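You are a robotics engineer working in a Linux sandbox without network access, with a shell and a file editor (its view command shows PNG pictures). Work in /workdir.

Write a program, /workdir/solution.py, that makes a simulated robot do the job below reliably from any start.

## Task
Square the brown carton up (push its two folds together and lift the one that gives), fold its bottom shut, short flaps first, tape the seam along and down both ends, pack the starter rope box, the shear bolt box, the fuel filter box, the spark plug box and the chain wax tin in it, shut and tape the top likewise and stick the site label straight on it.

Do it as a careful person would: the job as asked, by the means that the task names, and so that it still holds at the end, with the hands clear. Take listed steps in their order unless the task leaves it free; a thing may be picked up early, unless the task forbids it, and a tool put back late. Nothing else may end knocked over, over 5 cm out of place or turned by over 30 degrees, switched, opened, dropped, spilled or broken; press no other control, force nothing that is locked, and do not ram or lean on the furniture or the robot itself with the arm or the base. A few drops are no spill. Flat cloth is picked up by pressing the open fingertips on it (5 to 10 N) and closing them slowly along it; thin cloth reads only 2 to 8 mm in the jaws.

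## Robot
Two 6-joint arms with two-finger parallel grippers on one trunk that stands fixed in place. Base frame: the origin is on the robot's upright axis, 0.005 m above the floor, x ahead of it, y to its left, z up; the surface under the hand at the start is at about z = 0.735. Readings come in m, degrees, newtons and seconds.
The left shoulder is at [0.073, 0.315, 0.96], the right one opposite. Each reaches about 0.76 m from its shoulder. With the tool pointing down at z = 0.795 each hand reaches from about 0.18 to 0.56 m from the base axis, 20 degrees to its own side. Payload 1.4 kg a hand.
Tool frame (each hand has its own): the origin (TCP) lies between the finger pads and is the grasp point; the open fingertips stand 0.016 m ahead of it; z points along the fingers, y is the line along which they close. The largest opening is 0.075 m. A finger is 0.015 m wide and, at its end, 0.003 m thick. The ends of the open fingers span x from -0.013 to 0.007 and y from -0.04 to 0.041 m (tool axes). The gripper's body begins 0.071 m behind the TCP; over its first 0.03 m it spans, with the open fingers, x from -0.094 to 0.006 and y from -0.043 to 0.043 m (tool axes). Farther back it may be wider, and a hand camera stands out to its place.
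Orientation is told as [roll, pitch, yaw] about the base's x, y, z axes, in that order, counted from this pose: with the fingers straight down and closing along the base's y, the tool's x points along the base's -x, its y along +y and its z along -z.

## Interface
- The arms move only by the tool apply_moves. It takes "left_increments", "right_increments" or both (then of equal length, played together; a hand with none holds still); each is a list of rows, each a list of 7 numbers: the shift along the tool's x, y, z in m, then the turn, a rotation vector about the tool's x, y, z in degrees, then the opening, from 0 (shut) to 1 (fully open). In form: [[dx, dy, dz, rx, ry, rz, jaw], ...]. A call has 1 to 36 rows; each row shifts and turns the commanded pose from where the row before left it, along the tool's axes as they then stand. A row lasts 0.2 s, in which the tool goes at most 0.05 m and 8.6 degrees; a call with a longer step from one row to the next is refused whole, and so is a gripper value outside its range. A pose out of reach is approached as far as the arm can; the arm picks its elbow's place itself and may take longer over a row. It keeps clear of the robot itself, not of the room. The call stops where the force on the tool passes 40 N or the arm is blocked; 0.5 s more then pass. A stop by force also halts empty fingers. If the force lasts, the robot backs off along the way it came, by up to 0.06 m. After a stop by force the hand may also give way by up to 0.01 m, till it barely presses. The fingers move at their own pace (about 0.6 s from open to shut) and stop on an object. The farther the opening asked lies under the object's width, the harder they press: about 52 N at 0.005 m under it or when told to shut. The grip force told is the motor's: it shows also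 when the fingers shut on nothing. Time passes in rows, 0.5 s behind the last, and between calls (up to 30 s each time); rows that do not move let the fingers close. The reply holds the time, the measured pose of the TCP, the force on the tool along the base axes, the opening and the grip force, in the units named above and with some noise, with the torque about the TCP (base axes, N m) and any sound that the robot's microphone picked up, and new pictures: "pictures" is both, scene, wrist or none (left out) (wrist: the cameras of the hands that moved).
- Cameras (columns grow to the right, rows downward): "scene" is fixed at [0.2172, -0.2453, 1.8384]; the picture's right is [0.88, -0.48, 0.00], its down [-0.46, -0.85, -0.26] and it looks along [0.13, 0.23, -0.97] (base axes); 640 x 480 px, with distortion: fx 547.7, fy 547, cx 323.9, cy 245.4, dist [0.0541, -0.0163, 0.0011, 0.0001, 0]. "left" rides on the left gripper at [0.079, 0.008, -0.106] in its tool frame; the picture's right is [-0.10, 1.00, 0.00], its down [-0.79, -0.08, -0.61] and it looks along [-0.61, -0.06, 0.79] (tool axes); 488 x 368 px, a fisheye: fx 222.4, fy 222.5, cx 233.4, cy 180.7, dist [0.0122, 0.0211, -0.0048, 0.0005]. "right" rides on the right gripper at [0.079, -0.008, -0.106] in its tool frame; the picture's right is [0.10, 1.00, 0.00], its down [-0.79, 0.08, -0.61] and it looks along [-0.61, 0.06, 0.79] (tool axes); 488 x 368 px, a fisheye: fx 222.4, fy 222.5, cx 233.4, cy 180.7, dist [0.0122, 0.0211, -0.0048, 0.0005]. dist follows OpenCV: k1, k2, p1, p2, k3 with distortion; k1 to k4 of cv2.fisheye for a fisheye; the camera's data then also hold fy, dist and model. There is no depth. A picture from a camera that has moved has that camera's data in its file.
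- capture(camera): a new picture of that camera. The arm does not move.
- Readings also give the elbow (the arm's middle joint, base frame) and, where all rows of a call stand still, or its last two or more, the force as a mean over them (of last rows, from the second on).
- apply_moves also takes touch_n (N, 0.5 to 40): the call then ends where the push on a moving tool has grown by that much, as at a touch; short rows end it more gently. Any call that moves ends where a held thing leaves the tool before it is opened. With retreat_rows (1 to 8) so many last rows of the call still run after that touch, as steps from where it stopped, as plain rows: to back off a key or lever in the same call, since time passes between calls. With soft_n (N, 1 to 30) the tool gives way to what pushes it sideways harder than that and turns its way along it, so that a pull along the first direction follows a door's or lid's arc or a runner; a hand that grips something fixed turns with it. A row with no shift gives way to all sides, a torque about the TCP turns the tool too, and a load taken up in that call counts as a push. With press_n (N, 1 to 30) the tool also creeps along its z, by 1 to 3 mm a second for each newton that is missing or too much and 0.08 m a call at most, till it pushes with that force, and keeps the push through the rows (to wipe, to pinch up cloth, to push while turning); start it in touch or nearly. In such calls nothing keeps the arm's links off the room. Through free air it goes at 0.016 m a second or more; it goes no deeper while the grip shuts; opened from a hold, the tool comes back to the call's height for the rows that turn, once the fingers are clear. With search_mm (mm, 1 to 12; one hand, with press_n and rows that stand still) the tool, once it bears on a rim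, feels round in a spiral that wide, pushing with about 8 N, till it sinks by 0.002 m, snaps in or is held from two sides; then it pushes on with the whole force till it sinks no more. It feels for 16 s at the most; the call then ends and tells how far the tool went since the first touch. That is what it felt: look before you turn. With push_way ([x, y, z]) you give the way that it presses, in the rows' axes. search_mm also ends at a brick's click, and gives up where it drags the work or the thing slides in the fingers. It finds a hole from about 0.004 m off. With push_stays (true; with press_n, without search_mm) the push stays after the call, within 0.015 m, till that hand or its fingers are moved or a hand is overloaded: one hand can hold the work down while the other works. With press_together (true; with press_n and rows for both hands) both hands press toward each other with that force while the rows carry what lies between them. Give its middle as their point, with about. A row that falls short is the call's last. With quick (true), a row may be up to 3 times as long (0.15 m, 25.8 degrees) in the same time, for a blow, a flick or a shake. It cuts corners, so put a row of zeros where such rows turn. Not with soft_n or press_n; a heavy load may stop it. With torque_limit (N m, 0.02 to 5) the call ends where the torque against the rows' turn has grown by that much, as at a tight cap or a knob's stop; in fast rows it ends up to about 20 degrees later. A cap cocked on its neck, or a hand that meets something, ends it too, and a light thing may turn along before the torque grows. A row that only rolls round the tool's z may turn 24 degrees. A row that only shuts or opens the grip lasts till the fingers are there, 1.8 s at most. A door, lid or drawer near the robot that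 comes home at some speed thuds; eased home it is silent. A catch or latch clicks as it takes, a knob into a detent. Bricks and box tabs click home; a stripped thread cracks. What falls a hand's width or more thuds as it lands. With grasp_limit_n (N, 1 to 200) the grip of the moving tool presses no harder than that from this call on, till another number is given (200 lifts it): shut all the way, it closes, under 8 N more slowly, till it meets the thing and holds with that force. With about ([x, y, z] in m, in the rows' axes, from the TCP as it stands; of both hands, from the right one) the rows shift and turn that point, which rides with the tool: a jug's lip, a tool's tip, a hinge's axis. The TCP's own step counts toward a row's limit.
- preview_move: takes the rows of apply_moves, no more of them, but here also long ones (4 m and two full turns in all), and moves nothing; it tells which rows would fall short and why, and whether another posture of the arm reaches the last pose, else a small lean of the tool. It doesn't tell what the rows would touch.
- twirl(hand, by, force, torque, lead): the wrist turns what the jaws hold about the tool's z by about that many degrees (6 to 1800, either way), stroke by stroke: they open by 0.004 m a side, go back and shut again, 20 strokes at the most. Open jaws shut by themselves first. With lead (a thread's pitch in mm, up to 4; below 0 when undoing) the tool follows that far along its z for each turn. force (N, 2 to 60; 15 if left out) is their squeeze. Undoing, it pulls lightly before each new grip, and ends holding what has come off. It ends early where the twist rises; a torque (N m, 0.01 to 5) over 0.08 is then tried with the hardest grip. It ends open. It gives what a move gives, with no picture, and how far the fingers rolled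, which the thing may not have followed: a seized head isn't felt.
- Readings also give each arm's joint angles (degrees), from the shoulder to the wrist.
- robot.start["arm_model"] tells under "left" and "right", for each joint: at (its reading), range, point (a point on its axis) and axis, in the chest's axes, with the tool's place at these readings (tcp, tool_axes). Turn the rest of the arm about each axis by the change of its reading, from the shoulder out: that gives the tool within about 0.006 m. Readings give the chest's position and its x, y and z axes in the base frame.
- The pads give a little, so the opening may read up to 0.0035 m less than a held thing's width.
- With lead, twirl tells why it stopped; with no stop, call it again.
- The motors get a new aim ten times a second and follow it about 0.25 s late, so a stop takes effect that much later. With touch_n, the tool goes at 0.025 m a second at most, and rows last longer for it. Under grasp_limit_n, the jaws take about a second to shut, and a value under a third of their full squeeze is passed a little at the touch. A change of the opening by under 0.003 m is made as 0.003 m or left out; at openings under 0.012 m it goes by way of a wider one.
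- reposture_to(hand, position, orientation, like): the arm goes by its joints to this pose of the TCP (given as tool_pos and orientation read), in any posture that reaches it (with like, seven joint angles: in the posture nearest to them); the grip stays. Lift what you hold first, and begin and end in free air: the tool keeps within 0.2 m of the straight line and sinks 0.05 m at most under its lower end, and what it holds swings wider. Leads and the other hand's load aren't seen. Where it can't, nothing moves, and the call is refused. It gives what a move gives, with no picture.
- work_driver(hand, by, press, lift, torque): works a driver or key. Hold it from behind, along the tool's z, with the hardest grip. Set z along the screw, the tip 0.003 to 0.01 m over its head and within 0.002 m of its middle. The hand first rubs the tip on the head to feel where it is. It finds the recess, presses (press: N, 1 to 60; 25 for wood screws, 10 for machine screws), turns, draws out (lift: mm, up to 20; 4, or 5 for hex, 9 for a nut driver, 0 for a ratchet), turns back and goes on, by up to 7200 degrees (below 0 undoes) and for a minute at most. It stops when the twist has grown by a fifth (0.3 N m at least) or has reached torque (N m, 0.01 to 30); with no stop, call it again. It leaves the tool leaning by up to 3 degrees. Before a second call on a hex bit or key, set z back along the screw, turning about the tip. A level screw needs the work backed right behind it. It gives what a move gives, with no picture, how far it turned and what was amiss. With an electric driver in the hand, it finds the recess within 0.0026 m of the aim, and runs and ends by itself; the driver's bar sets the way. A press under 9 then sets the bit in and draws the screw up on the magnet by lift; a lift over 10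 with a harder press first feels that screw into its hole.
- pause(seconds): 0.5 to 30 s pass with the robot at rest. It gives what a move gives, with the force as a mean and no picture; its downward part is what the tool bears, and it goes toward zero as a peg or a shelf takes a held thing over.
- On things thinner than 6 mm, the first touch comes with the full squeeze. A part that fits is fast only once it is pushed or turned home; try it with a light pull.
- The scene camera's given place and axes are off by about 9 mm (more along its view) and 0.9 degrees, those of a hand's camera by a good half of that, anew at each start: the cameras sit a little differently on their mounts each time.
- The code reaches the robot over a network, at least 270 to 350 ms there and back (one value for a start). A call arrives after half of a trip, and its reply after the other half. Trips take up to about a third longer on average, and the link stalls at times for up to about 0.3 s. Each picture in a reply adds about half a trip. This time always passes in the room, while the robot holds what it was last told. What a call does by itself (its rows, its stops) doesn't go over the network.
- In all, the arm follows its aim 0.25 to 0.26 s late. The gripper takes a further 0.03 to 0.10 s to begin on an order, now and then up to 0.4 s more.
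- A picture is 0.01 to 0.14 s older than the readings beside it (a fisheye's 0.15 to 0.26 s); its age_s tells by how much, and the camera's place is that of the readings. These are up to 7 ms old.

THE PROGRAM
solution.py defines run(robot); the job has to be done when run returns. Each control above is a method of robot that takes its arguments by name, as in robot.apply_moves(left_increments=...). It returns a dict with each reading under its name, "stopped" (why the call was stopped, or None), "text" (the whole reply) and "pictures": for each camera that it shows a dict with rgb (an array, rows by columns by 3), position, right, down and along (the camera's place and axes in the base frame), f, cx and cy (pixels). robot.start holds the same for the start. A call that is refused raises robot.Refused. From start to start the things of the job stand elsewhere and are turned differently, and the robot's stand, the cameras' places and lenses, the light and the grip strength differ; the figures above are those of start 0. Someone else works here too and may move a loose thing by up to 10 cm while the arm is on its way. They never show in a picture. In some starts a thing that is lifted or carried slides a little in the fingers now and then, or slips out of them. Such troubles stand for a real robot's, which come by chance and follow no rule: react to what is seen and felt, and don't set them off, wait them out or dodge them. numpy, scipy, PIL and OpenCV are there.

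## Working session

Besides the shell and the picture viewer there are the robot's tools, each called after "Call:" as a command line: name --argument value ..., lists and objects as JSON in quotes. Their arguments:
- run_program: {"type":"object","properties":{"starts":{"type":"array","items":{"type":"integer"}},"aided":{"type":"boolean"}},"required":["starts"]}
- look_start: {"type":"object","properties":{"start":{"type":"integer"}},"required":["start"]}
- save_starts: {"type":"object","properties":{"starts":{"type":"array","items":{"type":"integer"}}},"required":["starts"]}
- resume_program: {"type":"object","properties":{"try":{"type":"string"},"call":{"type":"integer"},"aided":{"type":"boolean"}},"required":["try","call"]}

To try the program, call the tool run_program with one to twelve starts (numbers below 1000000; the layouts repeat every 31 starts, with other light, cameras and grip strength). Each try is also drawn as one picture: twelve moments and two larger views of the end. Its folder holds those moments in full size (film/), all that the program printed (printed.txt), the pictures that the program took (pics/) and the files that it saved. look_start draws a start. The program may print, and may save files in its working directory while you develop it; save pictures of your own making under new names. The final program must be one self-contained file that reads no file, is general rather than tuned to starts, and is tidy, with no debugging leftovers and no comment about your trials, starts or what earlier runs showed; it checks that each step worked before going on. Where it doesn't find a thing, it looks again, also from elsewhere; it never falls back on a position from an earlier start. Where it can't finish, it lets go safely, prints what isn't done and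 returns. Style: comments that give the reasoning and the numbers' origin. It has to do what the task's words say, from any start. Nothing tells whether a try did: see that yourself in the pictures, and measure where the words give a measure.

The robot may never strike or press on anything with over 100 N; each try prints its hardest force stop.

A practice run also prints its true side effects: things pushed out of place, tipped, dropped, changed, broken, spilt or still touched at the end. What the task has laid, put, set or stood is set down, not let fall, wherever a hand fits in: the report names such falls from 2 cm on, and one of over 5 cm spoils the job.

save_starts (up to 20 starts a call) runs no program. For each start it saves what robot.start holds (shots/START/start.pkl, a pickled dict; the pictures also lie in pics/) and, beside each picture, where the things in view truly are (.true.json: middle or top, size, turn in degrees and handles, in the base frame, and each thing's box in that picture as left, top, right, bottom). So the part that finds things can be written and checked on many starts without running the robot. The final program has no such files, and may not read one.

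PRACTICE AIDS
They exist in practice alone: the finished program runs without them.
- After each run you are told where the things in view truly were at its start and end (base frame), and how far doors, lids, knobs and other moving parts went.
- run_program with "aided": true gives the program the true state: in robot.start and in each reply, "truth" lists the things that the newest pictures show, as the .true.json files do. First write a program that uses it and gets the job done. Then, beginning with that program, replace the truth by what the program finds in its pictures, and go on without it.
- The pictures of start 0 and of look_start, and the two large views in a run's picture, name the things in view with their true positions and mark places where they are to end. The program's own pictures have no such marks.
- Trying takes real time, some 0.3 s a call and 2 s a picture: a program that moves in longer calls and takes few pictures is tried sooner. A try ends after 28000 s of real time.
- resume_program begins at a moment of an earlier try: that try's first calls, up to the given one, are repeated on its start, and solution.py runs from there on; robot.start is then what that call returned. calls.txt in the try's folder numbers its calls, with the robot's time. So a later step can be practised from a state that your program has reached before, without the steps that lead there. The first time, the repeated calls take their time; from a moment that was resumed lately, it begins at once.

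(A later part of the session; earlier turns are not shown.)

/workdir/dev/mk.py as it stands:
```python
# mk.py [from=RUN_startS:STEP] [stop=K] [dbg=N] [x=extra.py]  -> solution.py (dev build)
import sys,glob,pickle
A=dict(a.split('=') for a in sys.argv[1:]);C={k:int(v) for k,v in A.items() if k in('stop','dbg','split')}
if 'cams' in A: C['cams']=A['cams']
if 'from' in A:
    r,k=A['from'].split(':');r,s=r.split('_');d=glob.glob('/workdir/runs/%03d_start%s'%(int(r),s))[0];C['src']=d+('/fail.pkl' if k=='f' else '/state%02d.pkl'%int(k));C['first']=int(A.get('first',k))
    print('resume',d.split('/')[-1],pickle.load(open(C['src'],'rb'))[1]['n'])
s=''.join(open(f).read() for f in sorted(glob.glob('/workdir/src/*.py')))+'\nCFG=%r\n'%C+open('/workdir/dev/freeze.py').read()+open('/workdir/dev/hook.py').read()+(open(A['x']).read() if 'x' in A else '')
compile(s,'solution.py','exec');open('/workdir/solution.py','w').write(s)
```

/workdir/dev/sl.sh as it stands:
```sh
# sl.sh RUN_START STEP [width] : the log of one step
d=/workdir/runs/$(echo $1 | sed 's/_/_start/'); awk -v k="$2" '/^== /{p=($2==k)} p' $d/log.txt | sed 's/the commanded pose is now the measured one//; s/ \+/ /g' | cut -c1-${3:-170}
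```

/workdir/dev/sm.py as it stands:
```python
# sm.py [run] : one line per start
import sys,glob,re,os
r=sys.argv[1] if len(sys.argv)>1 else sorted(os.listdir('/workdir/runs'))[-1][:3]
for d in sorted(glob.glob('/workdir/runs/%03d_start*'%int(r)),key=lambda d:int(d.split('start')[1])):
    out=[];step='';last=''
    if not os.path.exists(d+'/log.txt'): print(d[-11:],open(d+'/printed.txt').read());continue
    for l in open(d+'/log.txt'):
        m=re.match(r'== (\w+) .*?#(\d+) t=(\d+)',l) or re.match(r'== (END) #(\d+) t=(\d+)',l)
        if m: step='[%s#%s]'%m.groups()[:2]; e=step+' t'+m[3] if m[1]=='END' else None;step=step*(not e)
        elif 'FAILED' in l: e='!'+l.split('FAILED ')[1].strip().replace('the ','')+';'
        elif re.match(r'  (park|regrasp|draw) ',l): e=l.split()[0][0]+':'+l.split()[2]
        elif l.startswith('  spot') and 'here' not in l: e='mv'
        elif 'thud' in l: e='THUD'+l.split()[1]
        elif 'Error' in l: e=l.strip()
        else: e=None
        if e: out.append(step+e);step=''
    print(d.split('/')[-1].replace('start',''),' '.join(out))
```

```bash
cd /workdir; sh dev/sl.sh 152_178 11 200 | head -40; sed -n 50,200p src/h_carrying.py; cat src/m_packing.py; grep -n -A8 "^GOODS" src/d_shapes.py
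```

```text
== 11 pack the spark plug box #218 t=715 cpu=91
 spot [0.381 0.023] -76 0.015 here
 fit #220 spark plug box [0.35 0.608] [10] m0.99 320 d[-1 -1 0] 
 take spark plug box |l e[-2 0 -1] 0d F[ 0 -1 1] g0
 FAILED #224 the grasp missed the spark plug box
 spot [0.381 0.023] -76 0.015 here
 fit #228 spark plug box NO [0.35 0.608] [10] m0.00 357 d[0 0 0] 
 fit #228 spark plug box NO [0.35 0.608] [10] m0.00 357 d[0 0 0] 
 fit #228 spark plug box [0.377 0.563] [8] m1.00 210 d[ 27 -45 -3] 
 FAILED #228 the spark plug box is not where the hands expect it
 spot [0.381 0.023] -76 0.015 here
 fit #232 spark plug box [0.377 0.563] [8] m0.99 376 d[0 0 1] 
 take spark plug box |l e[ 0 -1 -2] 0d F[-1 0 1] g25
 !! #236 {'stopped': 'stopped in row 5 (left hand): the held thing left the tool; '} |l e[ 3 1 51] 0d F[4 2 1] g0 |r e[1 0 1] 0d F[0 0 0] g37
 FAILED #238 a move ended early (stopped in row 5 (left hand): the held thing left the tool; )
 fit #241 spark plug box [0.376 0.563] [10] m0.99 376 d[-4 -2 1] 
 became 0.9201
 fit #243 carton [0.381 0.023] [-77 90 2 -1 3 3] m0.91 1205 d[0 0 0] lbf=90 lw=90 rbf=92 brown=[0.311, 0.006] 103
 spot [0.381 0.023] -76 0.015 here
 fit #245 spark plug box [0.375 0.562] [10] m1.00 354 d[-1 -1 0] 
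 take spark plug box |l e[-2 0 -3] 0d F[0 0 1] g25
 fit #252 carton [0.381 0.022] [-77 90 2 -2 3 3] m0.86 898 d[ 0 0 -1] fbf=90 lw=90 brown=[0.311, 0.006] 103
 gauge #253 spark plug box [-0.586 0.24 1.088] 1 158 False
 down |l e[2 1 1] 0d F[0 3 4] g25
rope[ 5 41 17] y0 t3; bolt[-2 44 44] y1 t3; filter[ 6 -54 24] y-1 t3; plug[ 6 -7 20] y0 t1; 0.72575843
    thing.take([*pose[:2, 3], yaw_of(pose)])
    arm.load = Load()
    return thing


def best_grasp(bench, thing, room_after=lambda load: AMPLE):
    """The path to a grasp for which room_after(load) says that the thing can be put down."""
    blocks = bench.obstacles(thing)

    def room_for(path):
        spare = room(thing.arm, path, blocks)
        return min(spare, room_after(thing.as_load(path[-1].pose))) if spare > 0 else spare

    return rate(thing.grasps(), room_for).option


def take(bench, thing, room_after):
    """Grasp and lift a thing, unless it is held already."""
    arm = thing.arm
    if arm.load.thing is thing:
        return
    path = bench.reach_for(thing, lambda: {
        arm: needed(best_grasp(bench, thing, room_after), f"take the {thing.name}")})[arm]
    bench.move({arm: path}, speed=0.06)
    if norm(arm.miss) < 0.012:  # else a finger has landed on top
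        bench.shut(arm, thing.grip)
    LOG('  take', thing.name, STATE(bench, [arm]))
    if abs(arm.gap - thing.width) > 0.007:
        bench.move({arm: [path[-1]] * 2 + path[::-1]}, speed=0.06)
        raise Failed(f"the grasp missed the {thing.name}")
    thing.home = thing.pose if thing.home is None else thing.home
    # As far as the hand has missed its aim along the jaws' line, they have centred the thing.
    missed = nudge(change_of(path[-1].pose, arm.pose) * [1, 0, 1, 0, 1, 0])
    arm.load, thing.pose = thing.as_load(path[-1].pose @ missed), None
    bench.move({arm: [Aim(shift(z=0.05) @ path[-1].pose)]}, speed=0.06)


def check_hold(arm):
    if has_slipped(arm):
        raise Failed(f"the {arm.load.thing.name} has slipped out")


def gauge(bench, arm):
    """See how a load sits in the jaws: it may have slid or swivelled between them. So near by, the
    camera's own error shows too, as a shift across the jaws."""
    def pose(v):
        return arm.pose @ nudge([*v[:3], 0, v[3], 0]) @ arm.load.seat

    thing, (view,) = arm.load.thing, bench.look([arm])
    check_hold(arm)
    del view.loads[arm]
    near, far = (fit([view], lambda v: {thing.colour: apply(pose(v), thing.faces)}, np.zeros(4),
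                     [0.006, 0.003, 0.006, 6], reaches) for reaches in (FROM_AFAR[4:], FROM_AFAR))
    found = far if far.match > near.match + 0.1 else near  # far edges may be the background's
    LOG('  gauge #%d' % G.n, thing.name, found.values[[0, 2, 3]] * [1e3, 1e3, 1], found.match, found.shown, found is far)
    if found.match > 0.5:
        arm.load = thing.as_load(arm.pose, pose(found.values * [1, 0, 1, 1]))


def lowering(pose, load):
    """The path that sets a load down at a pose, with the gap to which the jaws will open."""
    return [Aim(shift(z=height) @ pose @ inv(load.seat), min(load.thing.width + 0.02, OPENING))
            for height in (0.06, 0.01, -0.001)]


def held(path):
    """A path with the jaws left as they are."""
    return [aim._replace(gap=None) for aim in path]


def set_down(bench, arm, path):
    """Follow a path with the jaws shut, open them at its end and go back along it."""
    bench.move({arm: held(path)}, speed=0.06)
    LOG('  down', STATE(bench, [arm]))
    for aside in ((-0.005, 0.007), (0, -0.014), (0.005, 0.007)):
        if arm.miss[2] > 0.014:  # it has landed on an edge
            path = [aim._replace(pose=aim.pose @ shift(*aside)) for aim in path]
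            bench.move({arm: held(path[-3:])}, speed=0.06)
            LOG('  down again', STATE(bench, [arm]))
    if arm.miss[2] > 0.03:
        bench.move({arm: held(path[::-1])}, speed=0.08)
        raise Failed(f"the {arm.load.thing.name} does not get down to its place")
    check_hold(arm)
    release(arm)
    bench.move({arm: [path[-1]] * 2 + path[::-1]}, speed=0.08)


def parking_places(bench, thing, keep_out=(), grasp=None):
    """Free places for a thing; they cost least where it is easily taken again, far from the carton."""
    arm, blocks = thing.arm, bench.obstacles(thing) + [hull(bench.carton, bench.carton.pose, 0.015)]
    places = np.array([placed(*arm.shoulder[:2, 3], thing.height, way * arm.side) @ placed(far, 0, 0, yaw)
                       for way in range(-45, 91, 3) for far in np.arange(0.2, 0.63, 0.02) for yaw in (0, -35, 35)])
    around = moved(places, balls_on([block(*box) for box in thing.boxes]))
    places = places[(bench.on_table(around).min(1) > 0.015) & (distance_to(blocks, around) > 0.03)
                    & (distance_to(keep_out, around) > 0.025)]
    q, margin = arm.joints_for(places @ (thing.grasp() if grasp is None else grasp))
    spare = np.minimum(0.001 * margin, distance_to(bench.obstacles(thing), arm_balls(arm.links(q), OPENING)))
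    costs = (0.006 * (spare < 0.005) + 0.001 * np.clip(14 - margin, 0, 14) + np.clip(AMPLE - spare, 0, AMPLE) / 4
             + np.maximum(0.36 - norm((places - bench.carton.pose)[:, :3, 3]), 0) / 50)
    return list(zip(costs, places))


def put(bench, thing, places, regrasp=True):
    """Put a thing at the best of some (cost, pose) places."""
    arm, blocks = thing.arm, bench.obstacles(thing)

    def best_place(load):
        return rate(places, lambda pose: room(arm, lowering(pose, load), blocks, load))

    (take_for if regrasp else take)(bench, thing, lambda load: best_place(load).room)
    path = lowering(needed(best_place(arm.load).option, f"put the {thing.name} down"), arm.load)
    bench.approach({arm: held(path)})
    set_down(bench, arm, path)
    bench.find(thing, bench.look([arm]))


def best_drawing(thing, blocks):
    return rate(thing.drawing_paths(),
                lambda path: room(thing.arm, path, blocks, thing.as_load(path[1].pose, thing.pose))).option


def access_to(thing, blocks):
    """The blocks that an arm sweeps to grasp a thing, or else to draw it nearer."""
    path = best_path(thing.arm, thing.grasps(), blocks) or best_drawing(thing, blocks)
    return swept_by(thing.arm, path, thing.as_load(path[1].pose, thing.pose)) if path else []


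def get_at(bench, thing):
    """For a thing that cannot be grasped: put aside what is in the way, or draw the thing nearer."""
    arm = thing.arm
    others = [other for other in bench.loose if other.pose is not None and best_grasp(bench, other)]
    make_way(bench, access_to(thing, bench.obstacles(thing, *others)), things=others)
    if best_grasp(bench, thing):
        return
    paths = bench.reach_for(thing, lambda: {
        arm: needed(best_drawing(thing, bench.obstacles(thing)), f"reach the {thing.name}")})
    LOG('  draw', thing.name)
    bench.move(paths, speed=0.05, grasp_limit_n=200)
    thing.pose = paths[arm][-1].pose @ inv(paths[arm][0].pose) @ thing.pose
    bench.find(thing, bench.look([arm]))


def take_for(bench, thing, room_after):
    """Take a thing by a grasp that suits some work. If it lies or is held such that there is none,
    it is first put where it can be taken better."""
    arm = thing.arm
    if arm.load.thing not in (None, thing):
        put(bench, arm.load.thing, parking_places(bench, arm.load.thing))
    for _ in range(3):
        if not arm.load.thing and not best_grasp(bench, thing):
            get_at(bench, thing)


# ---------------------------------------------------------------- packing

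# The short flaps sweep both ends of the carton, so everything goes lengthwise into its middle: the
# bolts on the rope at the far wall, the filter at the near wall, the plug between, the tin on top.
# For each: its place across the carton, the height of its foot, and the lean that keeps the wedge of
# the fingers off what is beside them. A leaning box is set on one edge and settles as the jaws open.
SLOTS = {"starter rope box": (0.044, 0, 22), "shear bolt box": (0.049, 0.024, 21),
         "fuel filter box": (-0.051, 0, -22), "spark plug box": (-0.006, 0, 5),
         "chain wax tin": (-0.015, 0.038, -5)}
FLOOR = 1.5 * CARD  # one layer of flaps in the middle, two at the ends


def packing_paths(spot, load):
    """Down through the middle of the carton, and over to the thing's place only near the end.
    High up, the wrist cannot point straight down; between the flaps it must, so a thing that was
    grasped aslant lands on one end and swivels level between the pads. A light push
    overcomes the rubbing of the flaps."""
    good = load.thing
    across, foot, most = SLOTS[good.name]
    deep = 0.005 * (foot == 0)  # down there, camera and palm then have equal room
    swivel = np.clip(np.degrees(np.arcsin(-load.seat[0, 2])) - 3, 0, 33)
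    for half, along, away, lean in itertools.product((0, 180), (0, -0.003, 0.003, -0.006, 0.006), (0, 0.7),
                                                     {most, np.clip(most, -16, 16)}):
        low = foot + FLOOR + good.width / 2 * abs(sin(lean))
        yield abs(along) / 2 + abs(most - lean) / 5000, [
            Aim(spot @ shift(along, across * share, height) @ turn(X, lean * share + away * pitch)
                @ turn(Z, half) @ shift(deep) @ inv(load.seat) @ turn(Y, swivel - pitch),
                good.width + 0.007, -3 * Z * (height == low))
            for height, share, pitch in ((0.21, 0, 20), (0.11, 0, 7), (low + 0.045, 1, 0),
                                         (low + 0.008, 1, 0), (low, 1, 0))]


def packing_needs(goods):
    loads = [good.as_load(good.grasp(), np.eye(4)) for good in goods]
    return [Need(load.thing.arm, [option for option in packing_paths(np.eye(4), load) if option[0] < 0.0015], load)
            for load in loads]


def pack(bench, good):
    arm, carton = good.arm, bench.carton

    def best_for(load, brush=0.02, most_turn=180):
        """The upright flaps give way, most of all at their rims, so the hand may brush them."""
        pliant = carton.at(shift(z=-0.014) @ carton.pose)
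        pliant.flaps[:4] = np.minimum(pliant.flaps[:4], 2)
        blocks, walls = bench.fixtures(), pliant.blocks()
        options = [(cost, path) for cost, path in packing_paths(turned_to(carton.pose, CROSSWISE), load)
                   if norm(change_of(arm.aim.pose, path[0].pose)[3:]) <= most_turn]
        return rate(options, lambda path: min(room(arm, path, blocks, load),
                                              (room(arm, path, walls, load) + brush) / 2))

    if good.pose is None or not carton.holds(good.pose):
        if not arm.load.thing:
            later = packing_needs(bench.goods[bench.goods.index(good) + 1:]) + flap_needs(bench, carton.top[2, 3], True)
            hemmed_in = not access_to(good, bench.obstacles(*bench.loose))
            bring(bench, CROSSWISE, packing_needs([good]), later, access_to(good, bench.fixtures()) * hemmed_in)
        # A grasp may brush them 5 mm more than a straight one does. Leaning jaws would tilt the box.
        brush = 0.025 - min(2 * best_for(good.as_load(good.grasp(0), np.eye(4))).room, 0.02)
        take_for(bench, good, lambda load: best_for(load, brush).room if abs(load.seat[1, 1]) > 0.999 else -1)
        bench.reach_for(carton, lambda: {arm: held(needed(best_for(arm.load).option, f"pack the {good.name}"))})
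        gauge(bench, arm)
        path, seat = needed(best_for(arm.load, most_turn=90).option, f"pack the {good.name}"), arm.load.seat
        set_down(bench, arm, path)
        views = bench.look([arm])
        LOG(INSIDE(bench), coloured(views, good.colour, apply(path[-1].pose @ seat, good.faces)))
        if coloured(views, good.colour, apply(path[-1].pose @ seat, good.faces)) < -0.3:
            bench.seen_in(good, views)  # hidden by the others, unless it is seen elsewhere
        if not carton.holds(good.pose):
            raise Failed(f"the {good.name} is not in the carton")
    good.pose = None
150:GOODS = {"starter rope box": ("blue", (0.08, 0.054, 0.024)),
151-         "shear bolt box": ("red", (0.07, 0.048, 0.03)),
152-         "fuel filter box": ("green", (0.078, 0.04, 0.038)),
153-         "spark plug box": ("yellow", (0.088, 0.026, 0.026)),
154-         "chain wax tin": ("orange", (0.054, 0.054, 0.035))}
155-
156-# The tape gun as it lies on its side plate: x from the handle to the roller, z up from its middle.
157-GUN_HALF = 0.029
158-HANDLE_Y = -0.0176
```

```bash
cd /workdir; python3 dev/mk.py dbg=0; sed -n 78,130p src/l_taping.py
```

```text
    return [Need(bench.right, stroke_paths(top, load.seat), load),
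            Need(bench.left, list(shutting_paths(top))), Need(bench.left, list(steadying_paths(top)))]


def colours_across(view, top, line, offsets):
    """The logarithms of the colours at some distances to the left of a line, where they all show."""
    pixels = view.project(apply(top, [line + y * Y for y in offsets]))
    return np.log(sample(cv2.blur(view.rgb, (3, 3)), pixels) + 1.0)[:, sample(unhidden(view), pixels).all(0)]


def seam_is_covered(bench):
    """The tape is a much deeper brown than the card beside it, or paler where it shines."""
    views = bench.views_of(bench.carton.top[:3, 3], [bench.left], 0.3, 15)
    bench.find(bench.carton, views)
    seam = np.linspace([-0.1, 0, CARD], [0.1, 0, CARD], 11)
    blue = colours_across(views[0], bench.carton.top, seam, (-0.048, -0.012, 0.012, 0.048))[..., 2]
    deeper = blue[[0, 3]].mean(0) - blue[1:3].min(0)
    LOG('  seam', (100 * deeper).astype(int))
    return (np.abs(deeper) > 0.08).sum() >= len(deeper) / 2


def tab_is_down(bench, end):
    """Look at an end wall from the left. If the hand cannot, the sounds have to be trusted."""
    arm, carton = bench.left, bench.carton.at(ahead(bench.carton.pose))
    tab = np.array([[end * (LONG / 2 + CARD), 0, CARD - down] for down in (0.012, 0.03)])
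    middle, across = apply(carton.top, tab.mean(0)), yaw_of(carton.pose) - 90
    blocks = bench.obstacles() + bench.other_arm(arm)
    aims = [((1 - sin(slant) * sin(pitch) + distance + abs(aside) / 400) / 100,
             Aim(hand(middle, across - end * slant, pitch) @ turn(Z, roll) @ shift(z=-distance)
                 @ turn(Y, aside) @ turn(X, -22) @ inv(arm.mount)))
            for slant, pitch, distance, roll, aside in itertools.product(
                (22, 32, 45), (45, 57, 70), (0.19, 0.25, 0.32), range(0, 360, 20), range(-40, 41, 20))]
    aim = rate(aims, lambda aim: room(arm, [aim], blocks) - 0.012).option
    if aim is None:
        LOG('  no view of end', end)
        return True
    bench.travel({arm: aim})
    views = bench.look([arm])
    carton.refit(views)
    browner = colours_across(views[0], carton.top, tab, (-0.012, 0.012, 0.048)) @ [1, 0, -1]
    LOG('  tab #%d' % G.n, (100 * (browner[:2].max(0) - browner[2])).astype(int))
    return (browner[:2].max(0) - browner[2] > 0.15).all()  # the tape has about 0.5 more


def tape_seam(bench):
    """The left hand holds the flaps shut and the carton still while the right one runs the gun."""
    left, right = bench.arms
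    carton = bench.carton
    needs = taping_needs(bench, carton.top[2, 3])
    if room_at(ahead(carton.pose), needs, bench.fixtures()) <= 0:
        bring(bench, LENGTHWISE, needs)
    make_way(bench, [], ahead(carton.pose), needs, bench.goods)
    blocks = bench.obstacles(carton, bench.gun)
```

Call:
run_program --starts '[180]' --aided true

```text
start 180: the program ran to its end; ended at 1143 s after 333 calls; force stops 0; side effects: none; picture: runs/153_start180/film.png
truly, at the start (base frame, m): starter rope box middle [0.446, 0.268, 0.754], turned 147.0 degrees; brown carton inside top [0.466, 0.02, 0.821], turned -93.0 degrees; shear bolt box middle [0.385, 0.442, 0.757], turned -2.0 degrees; fuel filter box middle [0.579, 0.41, 0.761], turned 22.0 degrees; spark plug box middle [0.352, 0.252, 0.755], turned 113.0 degrees; chain wax tin middle [0.388, -0.487, 0.76], turned -16.0 degrees; site label middle [0.603, 0.276, 0.817], turned -94.0 degrees; brown carton left bottom flap middle [0.428, 0.057, 0.75], turned to 0.0 degrees (shut 90.0, open 0.0); brown carton front bottom flap middle [0.422, 0.022, 0.744], turned to 0.0 degrees (shut 90.0, open 0.0); red tape gun middle [0.506, -0.342, 0.771], turned 7.0 degrees; brown carton left wall middle [0.512, 0.053, 0.75], turned to 2.0 degrees (shut 90.0, open 0.0); label feeder middle [0.629, 0.274, 0.78], turned -94.0 degrees; brown carton left top flap middle [0.597, 0.049, 0.75], turned to 0.0 degrees (shut 90.0, open 0.0); brown carton back bottom flap middle [0.415, -0.128, 0.753], turned to 0.0 degrees (shut 90.0, open 0.0); brown carton front top flap middle [0.599, 0.013, 0.744], turned to 0.0 degrees (shut 90.0, open 0.0); brown carton back wall middle [0.503, -0.132, 0.753], turned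 to 178.0 degrees (shut 90.0, open 0.0)
truly, at the end (base frame, m): brown carton middle [0.41, 0.057, 0.795], turned 21.0 degrees; site label middle [0.46, 0.028, 0.847], turned -70.0 degrees; red tape gun middle [0.506, -0.338, 0.771], turned 8.0 degrees
truly, parts that move: brown carton left bottom flap turns from 90 (shut) to 0 (open) degrees: 0 at the start, 0 to 159.7 on the way, 89.7 at the end; brown carton front bottom flap turns from 90 (shut) to 0 (open) degrees: 0 at the start, -1.5 to 90.6 on the way, 90 at the end; brown carton left wall turns from 90 (shut) to 0 (open) degrees: 2 at the start, 2 to 135 on the way, 91.5 at the end; brown carton left top flap turns from 90 (shut) to 0 (open) degrees: 0 at the start, 0 to 161.1 on the way, 95.9 at the end; brown carton back bottom flap turns from 90 (shut) to 0 (open) degrees: 0 at the start, -7.1 to 90.6 on the way, 90 at the end; brown carton front top flap turns from 90 (shut) to 0 (open) degrees: 0 at the start, 0 to 90.5 on the way, 90.4 at the end; brown carton back wall turns from 90 (shut) to 0 (open) degrees: 178 at the start, 45 to 178 on the way, 88.5 at the end; brown carton back top flap turns from 90 (shut) to 0 (open) degrees: 0 at the start, -1.5 to 90.6 on the way, 90.5 at the end
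```

```bash
cd /workdir; python3 dev/sm.py 153; grep -h "NO \|tape gun\|seam\|tab #\|label" runs/153_start180/log.txt | cut -c1-130
```

```text
153_180 [1#18]p:gun [4#74]mv [8#146]mv [14#240]mv [END#333] t1142
  park tape gun
  fit #20 tape gun  [ 0.499 -0.337] [8] m0.68 576 d[1 2 1] 
  take tape gun |r e[-2  0 -2] 0d F[1 0 2] g21
  fit #28 tape gun  [ 0.576 -0.412] [-13] m0.82 550 d[ 1  1 -1] 
  fit #98 tape gun  [ 0.576 -0.412] [-13] m0.76 542 d[ 0 -1  0] 
  take tape gun |r e[-1  3 -2] 0d F[-1  0  2] g21
  gauge #105 tape gun [-0.393  1.196 -0.133] 0.8288 192.1 False
  seam [56 62 70 78 80 86 90 89 93 91 95]
  fit #124 carton NO [ 0.417 -0.064] [11 90 90 90 90 90] m0.84 310 d[ 5 13  0] bbf=90 fbf=90 lbf=95 lw=91 rbf=96 brown=[0.406, 0.0
  tab #124 [82 83]
  tab #126 [67 66]
== 6 lay the tape gun down #126 t=437 cpu=57
  fit #130 tape gun  [ 0.505 -0.334] [8] m0.76 468 d[6 3 0] 
  fit #264 tape gun  [ 0.502 -0.334] [8] m0.68 569 d[-3  0  0] 
  take tape gun |r e[ 0  1 -2] 0d F[0 0 1] g21
  gauge #272 tape gun [0.901 0.256 0.626] 0.7746 177.1 False
  seam [ 0 41 66 75 79 85 86 87 88 88 92]
  tab #291 [88 84]
  tab #293 [59 59]
== 16 put the tape gun back #293 t=1002 cpu=110
  fit #297 tape gun  [ 0.504 -0.334] [9] m0.68 453 d[4 2 0] 
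== 17 lay the label on #297 t=1013 cpu=111
  fit #299 label  [0.592 0.278] [-4] m0.91 195 d[-1  1  0] 
  fit #301 label  [0.591 0.277] [-4] m0.96 174 d[-1 -1  0] 
  fit #302 label  [0.592 0.277] [-4] m0.93 369 d[1 1 0] 
  label grip [2] 0.01287
  label (array([-0.001,  0.001, -0.004, -0.63 ]), np.float64(0.8971921998106536), np.float64(383.6399319417301)) -70 lw=91 brown=[
  label (array([-0.   ,  0.   , -0.005, -0.023]), np.float64(0.8468488245674162), np.float64(390.0747461917334)) -70 lw=91 brown=[
```

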